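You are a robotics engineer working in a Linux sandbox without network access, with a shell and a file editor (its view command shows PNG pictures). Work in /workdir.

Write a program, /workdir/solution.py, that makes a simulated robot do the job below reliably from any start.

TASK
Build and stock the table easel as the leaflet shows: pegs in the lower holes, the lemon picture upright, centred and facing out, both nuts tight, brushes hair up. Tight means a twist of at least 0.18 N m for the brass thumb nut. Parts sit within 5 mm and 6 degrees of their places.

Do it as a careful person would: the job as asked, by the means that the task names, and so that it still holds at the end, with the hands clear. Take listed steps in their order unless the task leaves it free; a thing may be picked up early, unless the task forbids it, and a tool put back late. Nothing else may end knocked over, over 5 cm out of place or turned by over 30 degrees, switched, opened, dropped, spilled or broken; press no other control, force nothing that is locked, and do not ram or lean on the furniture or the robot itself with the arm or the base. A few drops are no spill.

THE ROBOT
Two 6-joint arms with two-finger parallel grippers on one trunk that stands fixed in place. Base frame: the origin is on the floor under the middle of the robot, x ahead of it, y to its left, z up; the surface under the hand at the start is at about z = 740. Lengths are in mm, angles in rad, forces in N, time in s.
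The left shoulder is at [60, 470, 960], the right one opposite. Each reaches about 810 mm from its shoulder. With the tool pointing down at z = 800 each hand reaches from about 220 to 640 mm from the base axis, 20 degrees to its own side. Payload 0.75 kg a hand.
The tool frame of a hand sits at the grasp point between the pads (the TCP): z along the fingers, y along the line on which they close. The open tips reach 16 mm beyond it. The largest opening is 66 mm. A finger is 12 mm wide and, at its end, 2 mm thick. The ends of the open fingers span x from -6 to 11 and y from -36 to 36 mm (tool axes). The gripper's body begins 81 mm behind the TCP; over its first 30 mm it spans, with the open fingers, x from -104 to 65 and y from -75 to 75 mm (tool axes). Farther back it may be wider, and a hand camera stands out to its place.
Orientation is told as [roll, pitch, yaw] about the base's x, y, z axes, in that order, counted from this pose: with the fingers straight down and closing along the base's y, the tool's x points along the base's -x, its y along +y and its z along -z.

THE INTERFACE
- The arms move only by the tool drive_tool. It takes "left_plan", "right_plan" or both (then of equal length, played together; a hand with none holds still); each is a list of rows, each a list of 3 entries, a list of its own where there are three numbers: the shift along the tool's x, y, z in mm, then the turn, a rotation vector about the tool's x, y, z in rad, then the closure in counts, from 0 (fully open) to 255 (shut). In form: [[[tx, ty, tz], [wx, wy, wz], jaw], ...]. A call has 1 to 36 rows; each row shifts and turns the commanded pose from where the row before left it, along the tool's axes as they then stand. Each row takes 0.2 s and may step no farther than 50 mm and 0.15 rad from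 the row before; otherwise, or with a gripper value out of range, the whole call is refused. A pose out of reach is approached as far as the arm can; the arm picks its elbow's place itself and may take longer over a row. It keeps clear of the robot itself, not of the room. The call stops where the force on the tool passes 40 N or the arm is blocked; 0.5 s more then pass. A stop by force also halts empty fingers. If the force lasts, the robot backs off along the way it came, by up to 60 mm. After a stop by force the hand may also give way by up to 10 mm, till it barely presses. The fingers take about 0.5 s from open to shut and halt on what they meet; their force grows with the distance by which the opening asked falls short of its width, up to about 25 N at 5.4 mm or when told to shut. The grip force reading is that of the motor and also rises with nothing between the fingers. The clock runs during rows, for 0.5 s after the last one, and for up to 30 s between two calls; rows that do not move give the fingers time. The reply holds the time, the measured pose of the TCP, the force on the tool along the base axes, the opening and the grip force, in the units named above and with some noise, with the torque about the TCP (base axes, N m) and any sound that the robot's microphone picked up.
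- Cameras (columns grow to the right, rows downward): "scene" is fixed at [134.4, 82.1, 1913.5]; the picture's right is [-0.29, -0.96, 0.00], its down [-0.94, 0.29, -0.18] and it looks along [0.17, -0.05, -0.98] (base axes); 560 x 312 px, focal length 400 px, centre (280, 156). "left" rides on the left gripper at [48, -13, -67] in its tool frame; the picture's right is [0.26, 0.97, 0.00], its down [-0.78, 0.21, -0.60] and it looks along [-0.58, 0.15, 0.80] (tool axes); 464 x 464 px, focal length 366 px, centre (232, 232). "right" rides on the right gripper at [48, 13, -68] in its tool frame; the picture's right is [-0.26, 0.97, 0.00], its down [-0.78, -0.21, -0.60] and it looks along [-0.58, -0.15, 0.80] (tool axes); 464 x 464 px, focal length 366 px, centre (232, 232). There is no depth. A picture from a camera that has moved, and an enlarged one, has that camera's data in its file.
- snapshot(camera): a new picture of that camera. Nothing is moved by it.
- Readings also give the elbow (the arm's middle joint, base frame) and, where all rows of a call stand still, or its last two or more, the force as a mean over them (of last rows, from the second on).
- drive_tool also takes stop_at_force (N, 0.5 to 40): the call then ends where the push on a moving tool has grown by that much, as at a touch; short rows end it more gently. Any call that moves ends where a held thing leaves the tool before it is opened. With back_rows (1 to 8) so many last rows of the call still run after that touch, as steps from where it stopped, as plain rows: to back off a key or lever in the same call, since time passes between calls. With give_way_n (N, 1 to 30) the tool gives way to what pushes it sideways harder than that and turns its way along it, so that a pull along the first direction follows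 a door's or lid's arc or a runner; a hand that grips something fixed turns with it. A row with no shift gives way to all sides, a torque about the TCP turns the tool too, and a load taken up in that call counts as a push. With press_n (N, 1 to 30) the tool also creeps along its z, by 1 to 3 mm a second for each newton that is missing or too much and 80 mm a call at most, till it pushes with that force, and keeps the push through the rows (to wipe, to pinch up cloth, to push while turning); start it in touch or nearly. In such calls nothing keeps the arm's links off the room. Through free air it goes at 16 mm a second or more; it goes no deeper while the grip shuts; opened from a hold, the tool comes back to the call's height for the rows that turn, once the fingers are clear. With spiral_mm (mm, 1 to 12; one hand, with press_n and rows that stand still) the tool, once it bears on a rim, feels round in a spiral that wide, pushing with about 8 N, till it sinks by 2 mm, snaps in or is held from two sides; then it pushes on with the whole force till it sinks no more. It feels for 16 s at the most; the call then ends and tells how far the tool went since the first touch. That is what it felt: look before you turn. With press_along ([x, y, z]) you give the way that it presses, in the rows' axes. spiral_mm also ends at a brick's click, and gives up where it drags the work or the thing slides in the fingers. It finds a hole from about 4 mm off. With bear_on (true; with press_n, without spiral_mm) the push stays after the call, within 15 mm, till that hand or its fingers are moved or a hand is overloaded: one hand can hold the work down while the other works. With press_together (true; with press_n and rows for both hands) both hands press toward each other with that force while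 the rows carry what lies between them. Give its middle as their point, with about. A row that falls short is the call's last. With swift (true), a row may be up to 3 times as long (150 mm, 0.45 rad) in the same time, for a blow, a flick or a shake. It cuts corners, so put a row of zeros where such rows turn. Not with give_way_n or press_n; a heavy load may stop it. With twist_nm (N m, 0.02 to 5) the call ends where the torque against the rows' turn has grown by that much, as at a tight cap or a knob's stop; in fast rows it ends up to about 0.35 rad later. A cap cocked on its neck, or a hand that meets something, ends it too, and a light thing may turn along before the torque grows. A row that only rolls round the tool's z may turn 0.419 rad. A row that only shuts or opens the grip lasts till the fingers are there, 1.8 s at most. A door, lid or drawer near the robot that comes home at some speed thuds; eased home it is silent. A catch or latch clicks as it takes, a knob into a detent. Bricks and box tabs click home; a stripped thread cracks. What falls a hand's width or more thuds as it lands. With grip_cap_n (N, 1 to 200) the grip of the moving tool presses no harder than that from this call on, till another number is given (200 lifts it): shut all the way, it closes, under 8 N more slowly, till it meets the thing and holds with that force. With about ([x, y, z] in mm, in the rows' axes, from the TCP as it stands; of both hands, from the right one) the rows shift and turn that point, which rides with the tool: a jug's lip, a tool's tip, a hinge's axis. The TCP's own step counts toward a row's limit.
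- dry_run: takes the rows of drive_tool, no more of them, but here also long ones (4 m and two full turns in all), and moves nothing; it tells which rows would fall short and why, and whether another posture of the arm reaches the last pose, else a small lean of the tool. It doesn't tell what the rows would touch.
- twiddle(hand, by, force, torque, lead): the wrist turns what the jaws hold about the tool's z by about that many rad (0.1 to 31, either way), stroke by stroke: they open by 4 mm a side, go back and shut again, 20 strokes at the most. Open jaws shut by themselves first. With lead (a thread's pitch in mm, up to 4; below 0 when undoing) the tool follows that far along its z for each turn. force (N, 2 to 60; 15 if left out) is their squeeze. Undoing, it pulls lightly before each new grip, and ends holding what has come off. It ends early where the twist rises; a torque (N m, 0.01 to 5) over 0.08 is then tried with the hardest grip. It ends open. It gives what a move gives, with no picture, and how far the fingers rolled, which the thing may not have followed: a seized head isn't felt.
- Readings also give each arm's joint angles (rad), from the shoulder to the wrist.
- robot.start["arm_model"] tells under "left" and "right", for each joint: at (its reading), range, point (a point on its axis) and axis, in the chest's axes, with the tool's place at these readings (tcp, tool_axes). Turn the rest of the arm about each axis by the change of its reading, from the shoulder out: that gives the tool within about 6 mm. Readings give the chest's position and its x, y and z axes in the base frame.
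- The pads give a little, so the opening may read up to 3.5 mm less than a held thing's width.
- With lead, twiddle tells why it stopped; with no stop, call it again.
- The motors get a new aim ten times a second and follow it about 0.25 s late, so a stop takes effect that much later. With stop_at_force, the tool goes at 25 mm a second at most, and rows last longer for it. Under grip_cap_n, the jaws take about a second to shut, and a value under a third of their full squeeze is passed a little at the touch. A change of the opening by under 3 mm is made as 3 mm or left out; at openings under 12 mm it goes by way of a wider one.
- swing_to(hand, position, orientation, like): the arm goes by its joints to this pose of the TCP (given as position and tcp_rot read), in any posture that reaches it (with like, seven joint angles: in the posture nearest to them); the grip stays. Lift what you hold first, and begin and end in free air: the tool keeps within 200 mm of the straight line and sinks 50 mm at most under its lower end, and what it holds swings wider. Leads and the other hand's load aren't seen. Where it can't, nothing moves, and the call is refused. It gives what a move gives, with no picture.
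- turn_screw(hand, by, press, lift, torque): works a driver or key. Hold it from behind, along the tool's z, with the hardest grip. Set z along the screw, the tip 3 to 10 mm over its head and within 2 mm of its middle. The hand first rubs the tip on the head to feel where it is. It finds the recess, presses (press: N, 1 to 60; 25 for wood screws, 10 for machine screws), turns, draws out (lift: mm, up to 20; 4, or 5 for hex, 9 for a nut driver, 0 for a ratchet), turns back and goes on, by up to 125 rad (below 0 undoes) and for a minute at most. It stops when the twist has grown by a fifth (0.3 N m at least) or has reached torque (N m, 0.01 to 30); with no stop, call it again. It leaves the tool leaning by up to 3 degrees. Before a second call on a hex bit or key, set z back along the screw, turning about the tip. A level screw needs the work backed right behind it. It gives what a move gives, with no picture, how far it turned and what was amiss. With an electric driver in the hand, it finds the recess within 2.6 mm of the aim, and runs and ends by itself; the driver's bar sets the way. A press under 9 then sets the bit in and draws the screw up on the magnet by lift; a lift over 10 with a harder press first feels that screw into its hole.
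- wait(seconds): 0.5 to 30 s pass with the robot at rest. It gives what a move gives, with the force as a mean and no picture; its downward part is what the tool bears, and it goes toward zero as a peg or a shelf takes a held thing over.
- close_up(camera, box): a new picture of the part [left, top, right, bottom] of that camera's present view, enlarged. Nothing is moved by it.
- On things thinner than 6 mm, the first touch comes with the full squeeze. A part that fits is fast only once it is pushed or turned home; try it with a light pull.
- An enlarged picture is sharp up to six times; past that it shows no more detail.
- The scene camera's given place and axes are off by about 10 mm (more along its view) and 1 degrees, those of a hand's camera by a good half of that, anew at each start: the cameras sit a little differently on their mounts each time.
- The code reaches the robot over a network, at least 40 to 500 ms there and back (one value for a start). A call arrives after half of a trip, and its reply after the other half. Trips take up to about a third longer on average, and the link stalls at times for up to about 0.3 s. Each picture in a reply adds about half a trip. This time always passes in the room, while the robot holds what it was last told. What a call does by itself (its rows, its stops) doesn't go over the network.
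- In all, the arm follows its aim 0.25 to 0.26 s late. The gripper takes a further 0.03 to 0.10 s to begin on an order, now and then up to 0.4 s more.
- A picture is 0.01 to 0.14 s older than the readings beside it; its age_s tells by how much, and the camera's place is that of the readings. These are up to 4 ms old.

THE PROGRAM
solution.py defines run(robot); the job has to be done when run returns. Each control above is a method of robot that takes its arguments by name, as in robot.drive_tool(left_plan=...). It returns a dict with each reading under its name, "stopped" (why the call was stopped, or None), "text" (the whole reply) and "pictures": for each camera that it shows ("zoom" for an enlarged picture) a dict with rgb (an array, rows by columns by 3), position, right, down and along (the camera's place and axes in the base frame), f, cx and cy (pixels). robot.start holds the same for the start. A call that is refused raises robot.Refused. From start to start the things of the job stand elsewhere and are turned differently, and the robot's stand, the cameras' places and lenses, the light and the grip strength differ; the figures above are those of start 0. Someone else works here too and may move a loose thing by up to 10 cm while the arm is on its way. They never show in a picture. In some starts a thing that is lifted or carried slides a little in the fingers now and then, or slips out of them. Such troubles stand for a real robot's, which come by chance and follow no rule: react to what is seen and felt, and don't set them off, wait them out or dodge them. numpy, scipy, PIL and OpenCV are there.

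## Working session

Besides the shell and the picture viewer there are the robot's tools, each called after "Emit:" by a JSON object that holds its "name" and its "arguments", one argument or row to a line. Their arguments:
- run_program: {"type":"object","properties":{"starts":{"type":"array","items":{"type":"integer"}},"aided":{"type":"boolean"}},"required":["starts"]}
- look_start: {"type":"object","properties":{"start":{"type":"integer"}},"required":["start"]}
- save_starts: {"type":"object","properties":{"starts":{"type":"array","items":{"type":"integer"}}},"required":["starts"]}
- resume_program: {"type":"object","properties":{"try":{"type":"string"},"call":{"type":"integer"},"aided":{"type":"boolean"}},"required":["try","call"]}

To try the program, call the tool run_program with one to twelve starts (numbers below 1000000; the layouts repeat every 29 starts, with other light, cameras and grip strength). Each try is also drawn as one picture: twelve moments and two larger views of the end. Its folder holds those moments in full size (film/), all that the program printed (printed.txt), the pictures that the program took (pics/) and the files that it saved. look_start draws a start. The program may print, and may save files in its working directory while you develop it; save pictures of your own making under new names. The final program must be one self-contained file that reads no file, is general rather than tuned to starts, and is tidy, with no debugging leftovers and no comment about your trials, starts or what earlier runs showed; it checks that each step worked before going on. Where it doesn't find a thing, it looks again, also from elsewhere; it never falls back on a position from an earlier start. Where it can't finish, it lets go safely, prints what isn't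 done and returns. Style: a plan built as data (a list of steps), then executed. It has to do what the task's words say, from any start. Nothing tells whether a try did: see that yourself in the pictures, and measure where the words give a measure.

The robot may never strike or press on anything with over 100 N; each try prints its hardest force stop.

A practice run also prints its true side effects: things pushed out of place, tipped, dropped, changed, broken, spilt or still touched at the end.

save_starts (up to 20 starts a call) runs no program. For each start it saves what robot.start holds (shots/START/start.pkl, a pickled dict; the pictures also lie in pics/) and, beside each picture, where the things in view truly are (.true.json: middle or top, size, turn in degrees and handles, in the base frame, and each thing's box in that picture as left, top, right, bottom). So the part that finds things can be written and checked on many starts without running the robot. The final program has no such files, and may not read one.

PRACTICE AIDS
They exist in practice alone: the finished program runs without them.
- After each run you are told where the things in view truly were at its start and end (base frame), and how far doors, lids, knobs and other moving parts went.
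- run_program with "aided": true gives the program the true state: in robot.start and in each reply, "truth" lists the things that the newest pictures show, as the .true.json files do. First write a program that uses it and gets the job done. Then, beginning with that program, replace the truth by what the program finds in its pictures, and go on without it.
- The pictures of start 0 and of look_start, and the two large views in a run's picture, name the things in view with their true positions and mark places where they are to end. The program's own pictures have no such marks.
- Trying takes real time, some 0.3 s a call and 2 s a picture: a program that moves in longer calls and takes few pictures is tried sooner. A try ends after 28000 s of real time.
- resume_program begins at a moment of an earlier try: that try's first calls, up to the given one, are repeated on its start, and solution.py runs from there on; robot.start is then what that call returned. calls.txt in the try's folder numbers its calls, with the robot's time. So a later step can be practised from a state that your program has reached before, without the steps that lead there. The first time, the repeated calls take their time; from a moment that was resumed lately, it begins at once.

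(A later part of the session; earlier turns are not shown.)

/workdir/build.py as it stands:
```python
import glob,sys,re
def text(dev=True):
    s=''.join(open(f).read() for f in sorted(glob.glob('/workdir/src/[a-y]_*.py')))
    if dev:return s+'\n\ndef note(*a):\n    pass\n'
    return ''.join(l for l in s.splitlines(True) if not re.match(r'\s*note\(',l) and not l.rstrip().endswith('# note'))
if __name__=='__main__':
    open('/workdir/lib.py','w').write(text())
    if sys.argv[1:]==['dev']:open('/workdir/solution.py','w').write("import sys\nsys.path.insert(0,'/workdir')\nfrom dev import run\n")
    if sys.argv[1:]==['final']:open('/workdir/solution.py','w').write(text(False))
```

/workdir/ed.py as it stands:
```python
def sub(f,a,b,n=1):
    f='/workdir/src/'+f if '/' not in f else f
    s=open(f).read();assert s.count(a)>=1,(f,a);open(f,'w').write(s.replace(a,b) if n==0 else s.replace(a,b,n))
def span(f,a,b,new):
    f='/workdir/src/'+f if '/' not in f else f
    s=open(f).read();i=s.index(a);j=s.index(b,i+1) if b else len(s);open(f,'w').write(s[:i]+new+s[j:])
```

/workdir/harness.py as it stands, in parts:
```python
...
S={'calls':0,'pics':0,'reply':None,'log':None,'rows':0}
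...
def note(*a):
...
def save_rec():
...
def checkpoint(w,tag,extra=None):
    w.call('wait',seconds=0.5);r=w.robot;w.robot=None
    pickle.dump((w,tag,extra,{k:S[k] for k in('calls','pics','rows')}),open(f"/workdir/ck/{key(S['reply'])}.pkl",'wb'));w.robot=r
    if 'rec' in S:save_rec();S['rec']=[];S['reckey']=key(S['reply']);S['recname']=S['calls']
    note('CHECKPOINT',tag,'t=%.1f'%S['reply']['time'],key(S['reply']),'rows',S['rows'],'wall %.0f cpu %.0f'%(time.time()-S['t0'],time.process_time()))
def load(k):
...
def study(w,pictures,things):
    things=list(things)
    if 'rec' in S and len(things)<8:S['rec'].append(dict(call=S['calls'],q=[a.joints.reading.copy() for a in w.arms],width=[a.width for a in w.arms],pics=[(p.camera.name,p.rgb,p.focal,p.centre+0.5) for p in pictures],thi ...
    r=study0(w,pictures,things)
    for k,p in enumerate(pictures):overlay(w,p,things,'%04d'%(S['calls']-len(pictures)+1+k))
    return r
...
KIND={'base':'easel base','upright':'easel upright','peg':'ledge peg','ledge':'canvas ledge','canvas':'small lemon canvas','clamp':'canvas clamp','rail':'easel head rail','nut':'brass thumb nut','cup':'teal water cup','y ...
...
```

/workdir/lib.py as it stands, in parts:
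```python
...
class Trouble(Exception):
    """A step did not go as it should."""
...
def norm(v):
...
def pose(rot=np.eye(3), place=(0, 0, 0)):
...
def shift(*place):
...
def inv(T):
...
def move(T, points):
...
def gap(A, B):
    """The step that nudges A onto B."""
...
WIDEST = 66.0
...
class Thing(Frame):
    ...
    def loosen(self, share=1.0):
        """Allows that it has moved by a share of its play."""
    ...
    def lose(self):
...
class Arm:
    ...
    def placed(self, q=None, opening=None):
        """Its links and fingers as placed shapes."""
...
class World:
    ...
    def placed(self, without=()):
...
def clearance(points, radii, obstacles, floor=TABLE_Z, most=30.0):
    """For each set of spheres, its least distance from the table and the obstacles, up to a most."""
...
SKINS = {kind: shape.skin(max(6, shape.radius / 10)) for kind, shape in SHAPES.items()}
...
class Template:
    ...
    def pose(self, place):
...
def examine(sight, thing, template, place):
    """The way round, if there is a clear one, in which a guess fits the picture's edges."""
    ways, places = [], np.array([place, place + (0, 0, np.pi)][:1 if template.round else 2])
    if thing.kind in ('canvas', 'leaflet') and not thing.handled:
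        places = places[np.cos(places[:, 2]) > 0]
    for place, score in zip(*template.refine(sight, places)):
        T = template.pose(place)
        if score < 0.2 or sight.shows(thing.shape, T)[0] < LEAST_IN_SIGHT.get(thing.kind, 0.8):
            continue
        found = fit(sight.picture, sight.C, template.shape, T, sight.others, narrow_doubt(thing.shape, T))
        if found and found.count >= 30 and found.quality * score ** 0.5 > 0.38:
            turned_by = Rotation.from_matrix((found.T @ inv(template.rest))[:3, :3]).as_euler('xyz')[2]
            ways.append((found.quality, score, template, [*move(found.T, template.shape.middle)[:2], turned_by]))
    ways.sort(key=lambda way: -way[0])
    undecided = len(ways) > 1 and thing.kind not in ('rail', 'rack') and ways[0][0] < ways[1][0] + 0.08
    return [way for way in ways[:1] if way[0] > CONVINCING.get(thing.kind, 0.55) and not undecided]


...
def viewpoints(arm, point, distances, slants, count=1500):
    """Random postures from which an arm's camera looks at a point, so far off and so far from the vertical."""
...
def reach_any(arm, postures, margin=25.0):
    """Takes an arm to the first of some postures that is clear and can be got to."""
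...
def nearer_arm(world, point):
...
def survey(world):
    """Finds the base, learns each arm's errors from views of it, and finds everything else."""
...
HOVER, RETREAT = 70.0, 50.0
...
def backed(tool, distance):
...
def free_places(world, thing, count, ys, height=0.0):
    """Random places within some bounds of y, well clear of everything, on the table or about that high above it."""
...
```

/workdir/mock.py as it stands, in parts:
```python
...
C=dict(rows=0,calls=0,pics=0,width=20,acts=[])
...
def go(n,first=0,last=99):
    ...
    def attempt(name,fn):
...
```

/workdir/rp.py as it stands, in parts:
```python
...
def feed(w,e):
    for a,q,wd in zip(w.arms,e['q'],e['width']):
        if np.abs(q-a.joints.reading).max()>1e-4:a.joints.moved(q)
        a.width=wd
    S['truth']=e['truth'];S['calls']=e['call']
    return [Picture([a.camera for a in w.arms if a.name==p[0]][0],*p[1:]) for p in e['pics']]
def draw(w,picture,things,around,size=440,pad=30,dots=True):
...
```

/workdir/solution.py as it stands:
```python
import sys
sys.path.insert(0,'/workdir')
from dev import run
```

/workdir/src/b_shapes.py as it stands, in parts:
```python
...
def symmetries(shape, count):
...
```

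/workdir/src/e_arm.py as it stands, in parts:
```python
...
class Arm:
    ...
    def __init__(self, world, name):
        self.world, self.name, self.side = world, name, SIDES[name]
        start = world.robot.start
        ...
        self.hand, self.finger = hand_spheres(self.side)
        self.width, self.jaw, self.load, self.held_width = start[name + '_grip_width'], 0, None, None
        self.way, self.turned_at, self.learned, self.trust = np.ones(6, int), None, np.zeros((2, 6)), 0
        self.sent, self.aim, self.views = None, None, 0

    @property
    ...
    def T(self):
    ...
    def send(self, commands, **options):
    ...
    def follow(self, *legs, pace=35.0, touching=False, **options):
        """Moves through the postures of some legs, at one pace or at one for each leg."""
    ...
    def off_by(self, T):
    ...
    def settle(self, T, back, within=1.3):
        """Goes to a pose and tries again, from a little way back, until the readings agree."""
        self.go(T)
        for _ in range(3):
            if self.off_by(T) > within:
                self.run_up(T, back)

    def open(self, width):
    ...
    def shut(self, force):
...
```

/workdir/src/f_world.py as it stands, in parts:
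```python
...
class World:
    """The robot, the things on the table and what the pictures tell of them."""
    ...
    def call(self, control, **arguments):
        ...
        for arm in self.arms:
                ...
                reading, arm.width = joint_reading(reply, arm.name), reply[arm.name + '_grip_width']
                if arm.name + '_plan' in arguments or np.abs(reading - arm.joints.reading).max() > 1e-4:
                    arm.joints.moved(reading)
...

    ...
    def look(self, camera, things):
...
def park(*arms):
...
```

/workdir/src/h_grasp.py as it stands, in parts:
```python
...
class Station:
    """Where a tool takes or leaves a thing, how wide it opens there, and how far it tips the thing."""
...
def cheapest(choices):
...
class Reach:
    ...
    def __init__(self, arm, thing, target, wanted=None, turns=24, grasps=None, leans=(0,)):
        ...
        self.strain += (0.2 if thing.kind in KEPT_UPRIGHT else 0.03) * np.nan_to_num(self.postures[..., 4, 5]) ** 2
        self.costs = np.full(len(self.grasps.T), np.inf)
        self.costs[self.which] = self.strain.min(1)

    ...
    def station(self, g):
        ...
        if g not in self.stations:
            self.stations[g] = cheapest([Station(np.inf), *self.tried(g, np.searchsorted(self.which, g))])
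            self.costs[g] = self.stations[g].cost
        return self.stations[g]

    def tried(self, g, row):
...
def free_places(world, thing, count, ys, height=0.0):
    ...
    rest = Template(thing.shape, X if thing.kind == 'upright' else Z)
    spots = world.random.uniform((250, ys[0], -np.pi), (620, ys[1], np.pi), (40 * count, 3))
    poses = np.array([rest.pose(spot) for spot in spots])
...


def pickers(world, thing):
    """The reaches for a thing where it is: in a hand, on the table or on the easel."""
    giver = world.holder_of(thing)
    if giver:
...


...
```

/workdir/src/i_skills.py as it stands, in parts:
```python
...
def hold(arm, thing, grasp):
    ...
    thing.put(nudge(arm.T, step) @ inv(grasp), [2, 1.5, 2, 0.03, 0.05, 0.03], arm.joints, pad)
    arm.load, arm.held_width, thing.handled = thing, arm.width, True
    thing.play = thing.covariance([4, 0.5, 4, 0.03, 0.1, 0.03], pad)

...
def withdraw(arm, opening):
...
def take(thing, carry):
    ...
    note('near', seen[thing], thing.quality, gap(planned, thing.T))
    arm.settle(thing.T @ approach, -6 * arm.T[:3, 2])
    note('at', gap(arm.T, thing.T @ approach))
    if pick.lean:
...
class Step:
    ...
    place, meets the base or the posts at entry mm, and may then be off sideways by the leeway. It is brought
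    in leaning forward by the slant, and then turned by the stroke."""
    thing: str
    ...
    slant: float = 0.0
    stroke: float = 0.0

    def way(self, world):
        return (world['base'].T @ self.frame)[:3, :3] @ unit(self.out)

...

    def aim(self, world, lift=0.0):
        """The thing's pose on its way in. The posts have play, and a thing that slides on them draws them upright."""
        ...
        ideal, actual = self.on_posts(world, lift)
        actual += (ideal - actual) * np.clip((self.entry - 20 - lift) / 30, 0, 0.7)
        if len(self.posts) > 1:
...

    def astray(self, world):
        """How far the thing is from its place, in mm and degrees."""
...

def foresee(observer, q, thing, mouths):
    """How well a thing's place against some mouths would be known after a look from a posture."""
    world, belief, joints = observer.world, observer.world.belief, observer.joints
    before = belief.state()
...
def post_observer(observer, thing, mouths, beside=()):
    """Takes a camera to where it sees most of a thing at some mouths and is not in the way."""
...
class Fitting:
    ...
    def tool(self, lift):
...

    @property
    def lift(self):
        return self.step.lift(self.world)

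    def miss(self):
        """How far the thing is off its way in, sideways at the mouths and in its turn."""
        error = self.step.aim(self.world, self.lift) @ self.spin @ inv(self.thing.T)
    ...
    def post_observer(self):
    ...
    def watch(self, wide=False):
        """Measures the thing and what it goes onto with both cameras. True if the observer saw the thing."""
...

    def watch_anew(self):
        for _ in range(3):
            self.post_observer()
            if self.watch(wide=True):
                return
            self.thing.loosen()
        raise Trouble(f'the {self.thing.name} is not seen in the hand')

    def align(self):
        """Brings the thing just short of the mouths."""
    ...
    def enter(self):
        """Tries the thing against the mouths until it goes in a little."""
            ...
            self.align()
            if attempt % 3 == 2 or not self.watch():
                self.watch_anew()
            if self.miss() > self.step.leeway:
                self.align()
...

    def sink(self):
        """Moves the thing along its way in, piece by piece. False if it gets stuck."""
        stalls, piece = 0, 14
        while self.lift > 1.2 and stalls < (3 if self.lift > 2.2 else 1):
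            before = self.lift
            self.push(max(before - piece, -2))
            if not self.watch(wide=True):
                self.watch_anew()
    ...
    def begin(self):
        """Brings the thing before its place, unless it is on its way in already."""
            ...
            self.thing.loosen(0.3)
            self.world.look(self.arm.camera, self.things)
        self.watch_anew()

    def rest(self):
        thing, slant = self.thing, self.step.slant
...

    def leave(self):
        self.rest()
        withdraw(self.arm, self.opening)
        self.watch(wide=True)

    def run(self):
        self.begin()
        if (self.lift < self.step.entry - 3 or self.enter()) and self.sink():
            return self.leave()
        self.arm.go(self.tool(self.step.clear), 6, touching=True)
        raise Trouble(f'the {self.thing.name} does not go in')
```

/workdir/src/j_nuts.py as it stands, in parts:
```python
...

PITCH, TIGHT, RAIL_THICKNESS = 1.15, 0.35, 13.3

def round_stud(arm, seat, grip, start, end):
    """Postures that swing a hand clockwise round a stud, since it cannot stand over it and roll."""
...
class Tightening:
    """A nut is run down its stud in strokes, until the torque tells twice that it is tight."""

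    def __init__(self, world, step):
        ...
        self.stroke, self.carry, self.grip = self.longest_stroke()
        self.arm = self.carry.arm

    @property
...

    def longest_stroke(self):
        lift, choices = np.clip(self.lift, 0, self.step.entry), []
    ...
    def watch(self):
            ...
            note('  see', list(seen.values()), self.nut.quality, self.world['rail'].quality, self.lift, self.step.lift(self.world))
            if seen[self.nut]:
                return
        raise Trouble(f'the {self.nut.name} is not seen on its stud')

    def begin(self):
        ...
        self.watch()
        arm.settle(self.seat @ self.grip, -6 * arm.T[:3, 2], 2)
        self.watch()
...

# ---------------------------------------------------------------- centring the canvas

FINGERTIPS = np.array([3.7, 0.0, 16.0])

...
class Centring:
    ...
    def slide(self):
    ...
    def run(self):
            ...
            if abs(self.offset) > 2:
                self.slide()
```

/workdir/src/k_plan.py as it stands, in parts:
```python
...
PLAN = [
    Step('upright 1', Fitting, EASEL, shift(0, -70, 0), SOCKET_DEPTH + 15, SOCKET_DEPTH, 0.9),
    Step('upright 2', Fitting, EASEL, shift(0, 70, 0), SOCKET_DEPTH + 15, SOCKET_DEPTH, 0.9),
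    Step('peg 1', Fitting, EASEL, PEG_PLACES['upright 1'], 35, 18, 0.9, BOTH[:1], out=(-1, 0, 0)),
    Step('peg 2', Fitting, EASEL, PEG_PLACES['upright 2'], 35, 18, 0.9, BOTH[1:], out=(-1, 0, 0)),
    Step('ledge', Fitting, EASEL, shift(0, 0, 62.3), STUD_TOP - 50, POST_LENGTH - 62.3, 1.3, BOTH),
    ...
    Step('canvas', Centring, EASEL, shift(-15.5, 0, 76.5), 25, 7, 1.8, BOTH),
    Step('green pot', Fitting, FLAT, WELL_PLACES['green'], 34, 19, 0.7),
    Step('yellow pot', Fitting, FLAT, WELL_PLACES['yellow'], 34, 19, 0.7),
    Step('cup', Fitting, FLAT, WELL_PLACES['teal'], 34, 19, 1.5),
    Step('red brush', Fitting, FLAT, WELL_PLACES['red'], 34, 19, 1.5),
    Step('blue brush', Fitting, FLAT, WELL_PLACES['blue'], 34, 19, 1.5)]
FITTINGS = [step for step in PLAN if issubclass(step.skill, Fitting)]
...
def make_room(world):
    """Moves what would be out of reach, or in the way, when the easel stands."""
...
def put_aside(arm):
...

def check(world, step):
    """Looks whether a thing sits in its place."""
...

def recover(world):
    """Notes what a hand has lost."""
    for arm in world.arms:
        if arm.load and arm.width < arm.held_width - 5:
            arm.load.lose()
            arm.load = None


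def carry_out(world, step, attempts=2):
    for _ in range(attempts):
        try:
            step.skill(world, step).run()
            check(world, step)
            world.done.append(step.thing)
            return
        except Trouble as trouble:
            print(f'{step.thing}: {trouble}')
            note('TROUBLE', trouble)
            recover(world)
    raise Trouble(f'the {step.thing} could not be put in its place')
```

View /workdir/runs/035_start4/film.png

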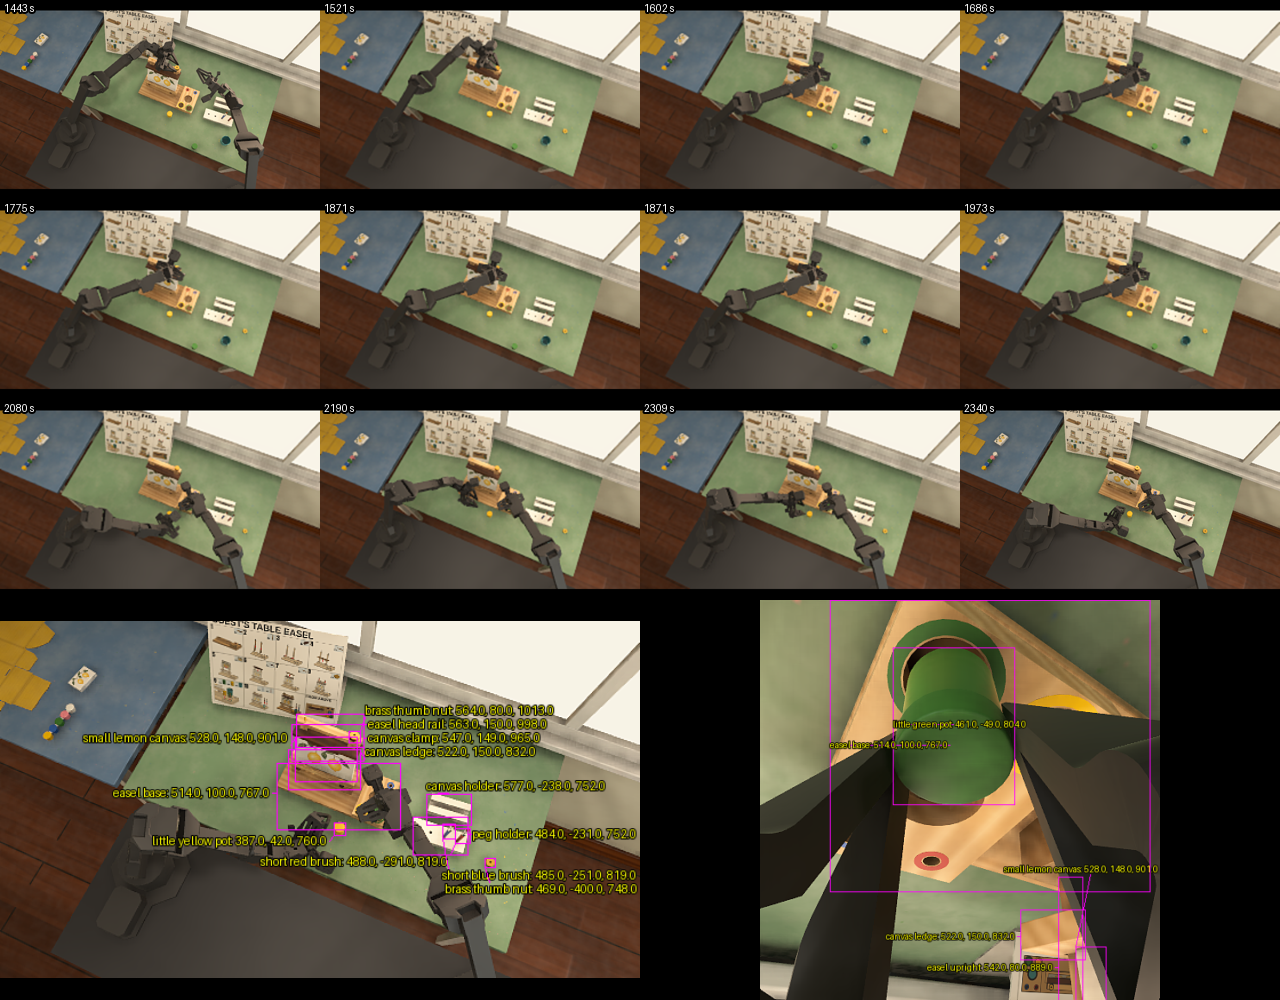

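```bash
cd /workdir; rm -rf src_bak2; cp -r src src_bak2; python3 - <<'E'
from ed import *
# arm: wrench, settle
sub('e_arm.py',"        self.sent, self.aim, self.views = None, None, 0\n","        self.sent, self.aim, self.views, self.wrench = None, None, 0, None\n")
sub('e_arm.py',"""        self.go(T)
        for _ in range(3):
            if self.off_by(T) > within:""","""        if self.off_by(T) > 7:
            self.go(T)
        for _ in range(3):
            if self.off_by(T) > within:""")
sub('f_world.py',"""                if arm.name + '_plan' in arguments or""","""                arm.wrench = np.array([reply[arm.name + '_force'], reply[arm.name + '_wrist_torque']])
                if arm.name + '_plan' in arguments or""")
sub('j_nuts.py',"PITCH, TIGHT, RAIL_THICKNESS = 1.15, 0.35, 13.3","LEAD = 1.15 / (2 * np.pi)  # mm for each rad\nRAIL_THICKNESS = 13.3")
sub('j_nuts.py','''    """A nut is run down its stud in strokes, until the torque tells twice that it is tight."""
''','''    """A nut is run down its stud in strokes, until the hardest grip slips on it."""
''')
sub('j_nuts.py',"        self.arm = self.carry.arm\n","        self.arm, self.turned, self.first_lifts = self.carry.arm, 0.0, []\n")
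sub('j_nuts.py',"""            if seen[self.nut]:
                return
""","""            if seen[self.nut]:
                self.first_lifts.append(self.lift + LEAD * self.turned)
                return
""")
sub('j_nuts.py',"""    def longest_stroke(self):""",'''    @property
    def left(self):
        """The lift as the last few pictures and the turns since then tell it."""
        return np.median(self.first_lifts[-5:]) - LEAD * self.turned

    def longest_stroke(self):''')
span('j_nuts.py',"        arm.settle(self.seat @ self.grip, -6 * arm.T[:3, 2], 2)","\n\n# ---------------------------------------------------------------- centring",'''        arm.go(self.seat @ self.grip)
        self.watch()

    def turn(self, pieces):
        """Makes a stroke, lets go and swings back; gives the mean twist that was read. Slipping fingers may walk
        along the nut and would then drag the easel, so the stroke ends early if they do."""
        arm, seat, angle, twists = self.arm, self.seat, 0.0, []
        arm.settle(seat @ self.grip, -6 * arm.T[:3, 2], 2.2)
        start = gap(arm.T, seat @ self.grip)  # note
        arm.shut(200)
        if not -5 < arm.width - self.carry.width < 2.5:
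            raise Trouble(f'the {self.nut.name} was not grasped well')
        grip = inv(seat) @ arm.T
        for goal in np.linspace(0, self.stroke, pieces + 1)[1:]:
            arm.follow(round_stud(arm, seat, grip, angle, goal), pace=40 if pieces == 1 else 25, touching=True)
            angle, (force, torque) = goal, arm.wrench
            twists.append((torque + np.cross(arm.T[:3, 3] - self.nut.middle, force) / 1000) @ seat[:3, 2])
            walked = gap(arm.T, seat @ turn(Z, -angle) @ grip)
            note('    piece', angle, twists[-1], force, walked[:3]) if pieces > 1 else 0  # note
            if norm(walked[:3]) > 4:
                break
        note('stroke', self.lift, self.left, angle, start[:3], walked[:3], np.mean(twists))
        self.turned += angle
        self.nut.local = self.nut.local @ shift(0, 0, -LEAD * angle * (pieces == 1))
        arm.open(min(self.carry.pick.opening, 46))
        arm.follow(round_stud(arm, self.seat, self.grip, angle, 0.08), round_stud(arm, self.seat, self.grip, 0.08, 0),
                   pace=(60, 12))
        self.watch()
        return np.mean(twists)

    def run(self):
        try:
            self.begin()
            while self.left > 1.6 and LEAD * self.turned < self.step.entry + 2:
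                self.turn(1)
            enough, twists = self.turned + (min(self.left, 1.6) + 1.1) / LEAD, []
            while self.turned < enough and not (len(twists) > 3 and min(twists[-2:]) > np.mean(twists[:2]) + 0.1):
                twists.append(self.turn(int(self.stroke / 0.5) + 1))
            if self.left > 1 or self.lift > 1.5:
                raise Trouble(f'the {self.nut.name} does not get tight')
        finally:
            withdraw(self.arm, self.carry.pick.opening)
''')
sub('j_nuts.py',"""                self.slide()
""","""                self.slide()
        if abs(self.offset) > 4:
            raise Trouble('the canvas is not centred')
""")
sub('j_nuts.py',"""    def sink(self):
        return True
""","""    def sink(self):
        return True

    def check(self):
        if self.miss() > 3 or self.lift > self.step.entry - 2:
            raise Trouble(f'the {self.thing.name} is not on its stud')
""")
# skills
sub('i_skills.py',"""    arm.settle(thing.T @ approach, -6 * arm.T[:3, 2])
""","""    if seen[thing] is False and thing.quality < 0.35:
        arm.go(backed(arm.T, HOVER - 25), 20)
        raise Trouble(f'the {thing.name} is not where it was')
    arm.settle(thing.T @ approach, -6 * arm.T[:3, 2])
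""")
span('i_skills.py',"    def astray(self, world):","\n\ndef foresee",'''    def sits(self, world, within=4.5):
        """Whether the thing is in its place."""
        thing = world[self.thing]
        homes = self.aim(world, drawn=0) @ turn(Y, self.slant) @ symmetries(thing.shape, 180)
        lean = np.degrees(Rotation.from_matrix((inv(thing.T) @ homes)[:, :3, :3]).magnitude().min())
        note('astray', thing.name, (thing.T[:3, 3] - homes[0, :3, 3]) @ (world['base'].T @ self.frame)[:3, :3], lean)
        return norm(thing.T[:3, 3] - homes[0, :3, 3]) < within and lean < self.lean
''')
sub('i_skills.py',"    stroke: float = 0.0\n\n    def way","    stroke: float = 0.0\n    lean: float = 5.5\n\n    def way")
sub('i_skills.py','''in leaning forward by the slant, and then turned by the stroke."""''','''in leaning forward by the slant and then turned by the stroke, and may end up askew by lean degrees."""''')
sub('i_skills.py',"def aim(self, world, lift=0.0):","def aim(self, world, lift=0.0, drawn=0.7):")
sub('i_skills.py',"/ 30, 0, 0.7)","/ 30, 0, drawn)")
span('i_skills.py',"    def watch_anew(self):","    def align(self):",'''    def watch_anew(self):
        for _ in range(3):
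            self.post_observer()
            if self.watch(wide=True):
                return True
            self.thing.loosen()
        return False

''')
sub('i_skills.py',"""            if attempt % 3 == 2 or not self.watch():
                self.watch_anew()
""","""            if (attempt % 3 == 2 or not self.watch()) and not self.watch_anew():
                break
""")
sub('i_skills.py',"""            self.world.look(self.arm.camera, self.things)
        self.watch_anew()
""","""            self.world.look(self.arm.camera, self.things)
        if not self.watch_anew():
            raise Trouble(f'the {self.thing.name} is not seen in the hand')
""")
span('i_skills.py',"    def leave(self):",None,'''    def leave(self):
        self.rest()
        withdraw(self.arm, self.opening)
        if not self.watch(wide=True) and not self.watch_anew():
            self.thing.lose()
            raise Trouble(f'the {self.thing.name} is not seen in its place')

    def check(self):
        if not self.step.sits(self.world, 4.5 + 2.5 * (self.thing.kind == 'canvas')):
            raise Trouble(f'the {self.thing.name} does not sit in its place')

    def run(self):
        self.begin()
        if not ((self.lift < self.step.entry - 3 or self.enter()) and self.sink()):
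            self.arm.go(self.tool(self.step.clear), 6, touching=True)
            raise Trouble(f'the {self.thing.name} does not go in')
        self.leave()
        self.check()
''')
sub('k_plan.py',"WELL_PLACES['red'], 34, 19, 1.5)","WELL_PLACES['red'], 34, 19, 1.5, lean=16)")
sub('k_plan.py',"WELL_PLACES['blue'], 34, 19, 1.5)","WELL_PLACES['blue'], 34, 19, 1.5, lean=16)")
sub('k_plan.py',"34, 19, 0.7)","34, 19, 0.9)",0)
span('k_plan.py',"def check(world, step):",None,'''def recover(world):
    """Notes what a hand has lost, and opens the empty hands."""
    for arm in world.arms:
        if arm.load:
            arm.send([arm.sent] * 3)
        if arm.load and arm.width < max(arm.held_width - 5, 3):
            print(f'the {arm.load.name} has slipped out of the hand')
            arm.load.lose()
            arm.load = None
        if not arm.load and arm.width < 10:
            arm.open(40)


def carry_out(world, step):
    for _ in range(6):
        try:
            step.skill(world, step).run()
            world.done.append(step.thing)
            return
        except (Trouble, world.robot.Refused) as trouble:
            print(f'{step.thing}: {trouble}')
            note('TROUBLE', trouble)
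            recover(world)
    raise Trouble(f'the {step.thing} could not be put in its place')


def inspect(world):
    """Looks at the easel from several sides; gives the steps whose things are not seen in their places."""
    base, seen = world['base'], set()
    things = [base] + [world[step.thing] for step in FITTINGS]
    for side in (1, 1, -1, -1, -1, 1, -1, 1):
        if len(seen) < len(things):
            unseen = next(thing for thing in things if thing not in seen)
            arm = nearer_arm(world, side * Y)
            postures = viewpoints(arm, (unseen.middle + world['canvas'].middle) / 2, (300, 460), (0.4, 1.4), 4000)
            if reach_any(arm, postures):
                for thing in things:
                    thing.loosen(0.3)
                seen.update(thing for thing, shown in world.look(arm.camera, things).items() if shown)
                note('unseen', [thing.name for thing in things if thing not in seen])
    return [step for step in FITTINGS if not step.sits(world, 5)]


def let_go(world):
    """Puts down what a hand still holds, and takes both hands away."""
    for arm in sorted(world.arms, key=lambda arm: arm.load is None):
        try:
            if arm.load:
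                put_aside(arm)
            park(arm)
        except (Trouble, world.robot.Refused) as trouble:
            print(trouble)
            withdraw(arm, WIDEST) if arm.load else None


def run(robot):
    world = World(robot)
    try:
        survey(world)
        make_room(world)
        for step in PLAN:
            carry_out(world, step)
        for step in inspect(world):
            print(f'Not done: the {step.thing} has left its place')
    except (Trouble, robot.Refused) as trouble:
        print(f'{trouble}. Not done:', ', '.join(dict.fromkeys(step.thing for step in PLAN[len(world.done):])))
    let_go(world)
''')
E
cat > dev.py <<'E'
from harness import *
def tr(t):
    c=[x for x in S.get('truth') or [] if t.found and x['name']==KIND[t.kind] and norm(np.array(x['centre'])-t.middle)<40]
    return [(x['centre'],x['yaw']) for x in c]
def run(robot):
    w,tag,f=begin(robot)
    try:
        try:
            if tag is None:survey(w)
            S['rec']=[];note(w)
            if not getattr(w,'roomy',0):make_room(w);w.roomy=1;note(w)
            if os.path.exists('/workdir/hook.py'):exec(open('/workdir/hook.py').read())
            for k,step in enumerate(PLAN):
                if k<len(w.done):continue
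                note('STEP',step.thing,step.skill.__name__)
                carry_out(w,step)
                note('truth',tr(w[step.thing]),tr(w['canvas']),tr(w['base']));note(w)
            for step in inspect(w):print('ASTRAY',step.thing)
            note('FINISHED')
        except Trouble as e:
            note('GAVE UP',e);print('GAVE UP',e)
        let_go(w)
    except Exception as e:
        note(traceback.format_exc());print('CRASH',repr(e))
    save_rec();note('END wall %.0f cpu %.0f'%(time.time()-S['t0'],time.process_time()))
E
python3 build.py dev; cat mock.py; cat t_plan.py
```

```text
"""kinematic mock: finds planning failures and python errors offline"""
import os,sys;os.environ['NOOV']='1'
from harness import *
import harness,t_plan
C=dict(rows=0,calls=0,pics=0,width=20,acts=[])
def call(w,control,**k):
    C['calls']+=1;r={'stopped':None}
    for a in w.arms:
        if a.name+'_plan' in k:
            C['rows']+=len(k[a.name+'_plan']);q=a.q
            for _ in range(4):q=a.sent-a.lag(q)
            a.joints.moved(q);a.width=(C['width'] if 'grip_cap_n' in k else a.width if a.load or a.width==C['width'] else 0) if a.jaw==255 else WIDEST*(1-a.jaw/255)
            if 'twist_nm' in k and C['f'].lift<.01:r['stopped']='stopped: torque'
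    return r
def study(w,pictures,things):
    C['pics']+=len(pictures)
    if 'f' in C and isinstance(C['f'],Centring) and any(a.jaw==255 for a in w.arms):w['canvas'].local=w['canvas'].local@shift(0,-np.clip(C['f'].offset,-2,2),0)
    return {t:[True]*len(pictures) for t in things if t.found}
World.picture=lambda *a:None
def scan(a):C['pics']+=1;return {t:True for t in a.world.things.values() if t.found}
def sweep(w,wanted,around):raise Trouble('unknown')
World.call=call;World.study=study;lib.scan=scan;lib.sweep=sweep
take0=lib.take
def take(thing,carry):
    C['width']=carry.width-1;C['acts'].append(f"{carry.arm.name[0].upper()}{carry.cost:.0f}"+(f'/{carry.pick.lean}' if carry.pick.lean else '')+{'fitted':'','table':'>','aloft':'^'}[carry.target.kind]);take0(thing,carry)
lib.take=take
for cls in (Tightening,Centring):
    def run(f,r=cls.run):
        C['f']=f;C['width']=24.5
        if isinstance(f,Tightening):C['acts'].append(f'{f.arm.name[0].upper()}{f.stroke}')
        else:f.canvas.local=f.canvas.local@shift(0,5*(-1)**N,0)
        r(f)
    cls.run=run
def go(n,first=0,last=99):
    global N;N=n
    S['log']=open(f'v/mock{n}.log','w');w=t_plan.ideal(n);out=[];t0=time.time();C.update(rows=0,calls=0,pics=0);C.pop('f',0)
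    lib.note=lambda *a:None if isinstance(a[0],World) else note(*a)
    for a in w.arms:a.anchor()
    for th in w.things.values():
        if not th.found:th.put(free_places(w,th,1,(-400,400))[0],flat_doubt(.5,.01));out.append('?'+th.name)
    def attempt(name,fn):
        C['acts']=[];t1=time.time();r0=C['rows'];ok=True
        try:fn()
        except Trouble as e:C['acts'].append(f'FAIL({e})');ok=False
        out.append(name+' '+''.join(C['acts'])+(' %ds'%(time.time()-t1) if time.time()-t1>15 else ''));return ok
    if not first:attempt('room',lambda:make_room(w))
    for k,step in enumerate(PLAN[:last]):
        note('STEP',step.thing)
        if k<first or not attempt(step.thing[:3],lambda:carry_out(w,step,1)):
            for a in w.arms:a.load=None;a.joints.moved(Arm.PARKED);a.anchor()
            th=w[step.thing];w.relocate(th,step.home(w));th.put(th.T,doubt(1,.01),w['base']);w.done.append(step.thing)
    print(n,w['base'].T[:2,3],*out,'cpu',round(time.time()-t0),'rows',C['rows'],C['calls'],C['pics'],sep='|',flush=True);return w
if __name__=='__main__':
    for a in sys.argv[1:]:go(*map(int,a.split(':')))
import sys,time,pickle,lib
from lib import *
from truth import things
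from t_find import KIND
np.set_printoptions(precision=2,suppress=True,linewidth=220)
BASE={0:(464,50),1:(514,100),2:(514,100),3:(514,100),4:(514,100),7:(514,50),8:(514,0),9:(514,150),10:(514,150),14:(514,150),11:(564,50),12:(464,-50),15:(614,50),16:(514,200),5:(564,150),6:(564,150)}
def ideal(n):
    class R: start=pickle.load(open(f'/workdir/shots/{n}/start.pkl','rb'))
    w=World(R);w.surveyed=True;tr=things(n)
    try:tr=tr+[t for t in pickle.load(open(f'/workdir/runs/013_start{n}/pan.pkl','rb'))['truth'] if not any(norm(np.subtract(t['centre'],u['centre']))<3 for u in tr)]
    except FileNotFoundError:pass
    b=[t['centre'][:2] for t in tr if t['name']=='easel base'];b=b[0] if b else BASE[n]
    for a in w.arms:a.joints.moved(Arm.PARKED)
    w['base'].put(shift(*b,740),flat_doubt(.5,.003));w.table=np.array([(b[0]-275,b[1]-620),(b[0]+380,b[1]+610)],float)
    w['leaflet'].put(shift(b[0]+195,b[1]+280,740),flat_doubt(.5,.003))
    for t in tr:
        k=KIND.get(t['name']);th=[x for x in w.things.values() if x.kind==k and not x.found]
        if not th:continue
        th=th[0];T=shift(t['centre'])@turn(Z,np.radians(t['yaw']+90))@(turn(Y,np.pi/2) if k=='upright' else np.eye(4))@shift(-th.shape.middle)
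        th.put(T,flat_doubt(.5,.008),pivot=shift(t['centre']))
    if not w['rack'].found and w['red brush'].found and w['blue brush'].found:
        r,u=w['red brush'].T[:3,3],w['blue brush'].T[:3,3];w['rack'].put(shift(u+(u-r)/2-4*Z)@turn(Z,heading(r-u)+np.pi/2),flat_doubt(.5,.003))
    if w['canvas'].found:w['holder'].put(w['canvas'].T@shift(0,0,-6),flat_doubt(.5,.008),w['canvas'])
    return w
if __name__=='__main__':
  only=[a for a in sys.argv[1:] if not a.isdigit()]
  for n in [int(a) for a in sys.argv[1:] if a.isdigit()]:
    w=ideal(n);out=[];t0=time.time()
    for step in PLAN:
        name=step.thing;th=w[name];tg=step.target(w);s='';t1=time.time()
        try:
            while th.found and len(s)<30 and (not only or th.kind.split()[-1] in only):
                c=plan_fetch(w,th,tg)
                if c.arm is None:raise Trouble()
                s+=f'{c.arm.name[0].upper()}{c.cost:.1f}/{np.degrees(angle_between(c.pick.tool[:3,2],-Z)):.0f}'+(f'L{c.pick.lean}' if c.pick.lean else '')
                if w['holder'].parent is th:w['holder'].put(w['holder'].T,doubt(1,.01))
                if c.target is tg:break
                for a in w.arms:a.load=None;a.joints.moved(Arm.PARKED)
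                if c.target.kind=='aloft':
                    st=c.drop;c.arm.joints.moved(inverse(c.arm.side,st.tool));c.arm.load=th;c.arm.width=c.width;s+='^'
                th.put(c.target.T,doubt(1,.01));s+='>'
        except Trouble:s+='FAIL'
        if w['holder'].parent is th:w['holder'].put(w['holder'].T,doubt(1,.01))
        for a in w.arms:a.load=None;a.joints.moved(Arm.PARKED)
        if s:out.append(name[:3]+' '+s+(' %ds'%(time.time()-t1) if time.time()-t1>10 else ''))
        th.put(tg.T@(turn(Y,.16) if name=='canvas' else np.eye(4)),doubt(1,.01))
    print(n,w['base'].T[:2,3],*out,round(time.time()-t0),sep='|',flush=True)
```

```bash
cd /workdir; python3 - <<'E'
from ed import *
sub('k_plan.py',"arm.width < max(arm.held_width - 5, 3)","arm.width < 3")
sub('i_skills.py',"arm.load, arm.held_width, thing.handled = thing, arm.width, True","arm.load, thing.handled = thing, True")
sub('e_arm.py',"self.width, self.jaw, self.load, self.held_width = start[name + '_grip_width'], 0, None, None","self.width, self.jaw, self.load = start[name + '_grip_width'], 0, None")
sub('./mock.py',"            if 'twist_nm' in k and C['f'].lift<.01:r['stopped']='stopped: torque'\n","            a.wrench=np.zeros((2,3))\n")
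sub('./mock.py',"    return {t:[True]*len","    f=C.get('f')\n    if isinstance(f,Tightening) and f.first_lifts:f.nut.local=f.nut.local@shift(0,0,max(.3,f.first_lifts[0]-LEAD*f.turned)-f.lift)\n    return {t:[True]*len")
sub('./mock.py',"carry_out(w,step,1)","(step.skill(w,step).run(),w.done.append(step.thing))")
sub('./mock.py',"    print(n,w['base']","    C.pop('f',0);attempt('end',lambda:(inspect(w),let_go(w)))\n    print(n,w['base']")
E
python3 build.py dev; export OMP_NUM_THREADS=1; (python3 mock.py 4 0 & python3 mock.py 2 5; wait) 2>&1 | tail -20
```

```text
4|[514. 100.]|?peg 1|?peg 2|room  19s|upr L1|upr L1|peg R2|peg L0|led L11>L5|can R5/0.15|cla R6>L2|rai L7>L2|nut L1|nut L1.7|nut R5>L1|nut L2.0|can |gre R1|yel R2|cup R1|red R1|blu R0|end |cpu|58|rows|8285|671|406
2|[514. 100.]|room  20s|upr L1|upr L1|peg R2|peg R4>L0|led L11>L5|can R13/0.5^L3|cla R7^L1|rai L6|nut R7>L1|nut L1.7|nut R5>L1|nut L2.0|can |gre R1|yel R2|cup R1|red R0|blu R0|end |cpu|63|rows|8494|696|414
0|[464.  50.]|room  21s|upr L1|upr L1|peg R0|peg R6>L0|led L10>L5|can R4/0.15|cla R7^L1|rai L2|nut R3|nut L1.7|nut L1|nut L2.0|can |gre R1|yel L3|cup R0|red R0|blu R0|end |cpu|71|rows|8103|667|400
5|[564. 150.]|room  24s|upr L1|upr L2|peg L0|peg R4>L0|led L12>L7|can R7/0.15^L1|cla R8^L2|rai L11>L6 16s|nut R5>L1|nut L1.4|nut L1|nut L2.0|can |gre L2|yel R5|cup R3|red R5|blu R1|end |cpu|88|rows|8681|724|423
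```

```bash
cd /workdir; free -g; df -h /workdir | tail -1; du -sh runs ck; nproc; head -3 harness.py; cat build.py
```

```text
               total        used        free      shared  buff/cache   available
Mem:               3           0           3           0           0           3
Swap:              0           0           0
/dev/vda        252G  4.1G   78G   6% /
1.5G	runs
158M	ck
2
import pickle,time,glob,os,traceback,json,lib
from lib import *
np.set_printoptions(precision=2,suppress=True,linewidth=220)
import glob,sys,re
def text(dev=True):
    s=''.join(open(f).read() for f in sorted(glob.glob('/workdir/src/[a-y]_*.py')))
    if dev:return s+'\n\ndef note(*a):\n    pass\n'
    return ''.join(l for l in s.splitlines(True) if not re.match(r'\s*note\(',l) and not l.rstrip().endswith('# note'))
if __name__=='__main__':
    open('/workdir/lib.py','w').write(text())
    if sys.argv[1:]==['dev']:open('/workdir/solution.py','w').write("import sys\nsys.path.insert(0,'/workdir')\nfrom dev import run\n")
    if sys.argv[1:]==['final']:open('/workdir/solution.py','w').write(text(False))
```

```bash
cd /workdir; python3 - <<'E'
from ed import *
sub('./harness.py',"pics=[(p.camera.name,p.rgb,p.focal","pics=[(p.camera.name,cv2.imencode('.png',p.rgb,[cv2.IMWRITE_PNG_COMPRESSION,1])[1],p.focal")
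sub('./harness.py',"if 'rec' in S and len(things)<8:","if 'rec' in S:")
sub('./harness.py',"import pickle,time,glob,os,traceback,json,lib","import os\nos.environ.setdefault('OMP_NUM_THREADS','1');os.environ.setdefault('OPENBLAS_NUM_THREADS','1')\nimport pickle,time,glob,traceback,json,resource,lib")
sub('./harness.py',"'wall %.0f cpu %.0f'%(time.time()-S['t0'],time.process_time()))","'wall %.0f cpu %.0f mb %d'%(time.time()-S['t0'],time.process_time(),resource.getrusage(0).ru_maxrss/1000))")
sub('./rp.py',"[0],*p[1:]) for","[0],p[1] if p[1].ndim==3 else cv2.imdecode(p[1],1),*p[2:]) for")
E
OMP_NUM_THREADS=1 python3 -c "
import mock,resource
mock.go(4,0,7);print(resource.getrusage(0).ru_maxrss/1000)"; cat lg.sh; cat runs/023_start12/log.txt | tail -5 | cut -c1-200
```

```text
4|[514. 100.]|?peg 1|?peg 2|room  18s|upr L1|upr L1|peg R2|peg L0|led L11>L5|can R5/0.15|cla R6>L2|end |cpu|33|rows|1587|165|179
392.092
#!/bin/bash
# lg.sh RUN [from] [count]: log without survey chatter
grep -v '^c[0-9]* p[0-9]*   \(found\|missed\)' runs/$1*/log.txt | tail -n +${2:-1} | head -${3:-60} | cut -c1-${4:-190}
                                        ~~~~~~~~^^
  File "/workdir/lib.py", line 1831, in finish
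    raise Trouble(f'the {self.thing.name} does not go in')
lib.Trouble: the upright 1 does not go in
```

```bash
cd /workdir; python3 - <<'E'
from ed import *
sub('h_grasp.py',"""        self.costs = np.full(len(self.grasps.T), np.inf)
""","""        self.costs, some = np.full(len(self.grasps.T), np.inf), self.strain.min(1) < np.inf
        self.which, self.tools, self.postures, self.strain = (a[some] for a in (self.which, self.tools, self.postures, self.strain))
""")
sub('h_grasp.py',"""            self.stations[g] = cheapest([Station(np.inf), *self.tried(g, np.searchsorted(self.which, g))])
""","""            tried = self.tried(g, np.searchsorted(self.which, g)) if g in self.which else ()
            self.stations[g] = cheapest([Station(np.inf), *tried])
""")
E
python3 build.py dev
OMP_NUM_THREADS=1 python3 -c "
import resource
import mock
print(resource.getrusage(0).ru_maxrss/1000)
mock.go(4,0,7);print(resource.getrusage(0).ru_maxrss/1000)"; rm -f hook.py
```

```text
90.864
4|[514. 100.]|?peg 1|?peg 2|room  20s|upr L1|upr L1|peg R2|peg L0|led L11>L5|can R5/0.15|cla R6>L2|end |cpu|36|rows|1587|165|179
341.344
```

```bash
cd /workdir; cat > t_mem.py <<'E'
import resource,mock,lib,functools
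rss=lambda:resource.getrusage(0).ru_maxrss/1000
def wrap(n,o=lib):
    f=getattr(o,n)
    def g(*a,**k):
        r0=rss();r=f(*a,**k)
        if rss()-r0>8:print(n,round(r0),round(rss()))
        return r
    setattr(o,n,g)
for n in 'clearance arm_clearance relay inverse free_places pickers plan_moves imagined'.split():wrap(n)
wrap('__init__',lib.Reach)
mock.go(4,0,7)
E
OMP_NUM_THREADS=1 python3 t_mem.py
```

```text
__init__ 98 107
pickers 98 108
clearance 138 309
free_places 115 309
relay 115 309
clearance 309 323
free_places 309 323
relay 309 323
clearance 323 336
free_places 323 336
relay 323 336
clearance 336 344
free_places 336 344
relay 336 344
4|[514. 100.]|?peg 1|?peg 2|room  19s|upr L1|upr L1|peg R2|peg L0|led L11>L5|can R5/0.15|cla R6>L2|end |cpu|35|rows|1587|165|179
```

```bash
cd /workdir; python3 - <<'E'
from ed import *
span('h_grasp.py',"    spots = world.random.uniform((250, ys[0]","\n\ndef pickers",'''    places = []
    for _ in range(count // 2):
        poses = np.array([rest.pose(spot) for spot in world.random.uniform((250, ys[0], -np.pi), (620, ys[1], np.pi), (80, 3))])
        poses[:, 2, 3] += height * world.random.uniform(0.6, 1.4, len(poses))
        skins = SKINS[thing.kind] @ poses[:, :3, :3].transpose(0, 2, 1) + poses[:, None, :3, 3]
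        room = clearance(skins, np.zeros(skins.shape[1]), world.placed([thing]), 0, 70)
        inside = ((skins[..., :2] > world.table[0] + 25) & (skins[..., :2] < world.table[1] - 25)).all((1, 2))
        spots = move(inv(world['base'].T), poses[:, :3, 3]) - (0, 50, 0)
        places += list(poses[inside & ((spots[:, 0] < 0) | (np.abs(spots[:, 1]) > 260)) & (room > (60 if height else 24))])
        if len(places) >= count:
            break
    return places[:count]
''')
E
python3 build.py dev; OMP_NUM_THREADS=1 python3 t_mem.py
```

```text
Traceback (most recent call last):
  File "/workdir/t_mem.py", line 12, in <module>
    mock.go(4,0,7)
    ~~~~~~~^^^^^^^
  File "/workdir/mock.py", line 42, in go
    if not th.found:th.put(free_places(w,th,1,(-400,400))[0],flat_doubt(.5,.01));out.append('?'+th.name)
                           ~~~~~~~~~~~~~~~~~~~~~~~~~~~~~~^^^
IndexError: list index out of range
```

```bash
cd /workdir; python3 - <<'E'
from ed import *
sub('./mock.py',"free_places(w,th,1,(-400,400))","free_places(w,th,4,(-400,400))")
E
OMP_NUM_THREADS=1 python3 t_mem.py
```

```text
__init__ 97 107
pickers 97 108
inverse 126 146
__init__ 115 146
pickers 115 151
inverse 151 163
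__init__ 151 163
pickers 151 163
4|[514. 100.]|?peg 1|?peg 2|room  17s|upr L1|upr L1|peg R2|peg L0|led L11>L5|can R5/0.15|cla R7>L2|end |cpu|32|rows|1622|166|179
```

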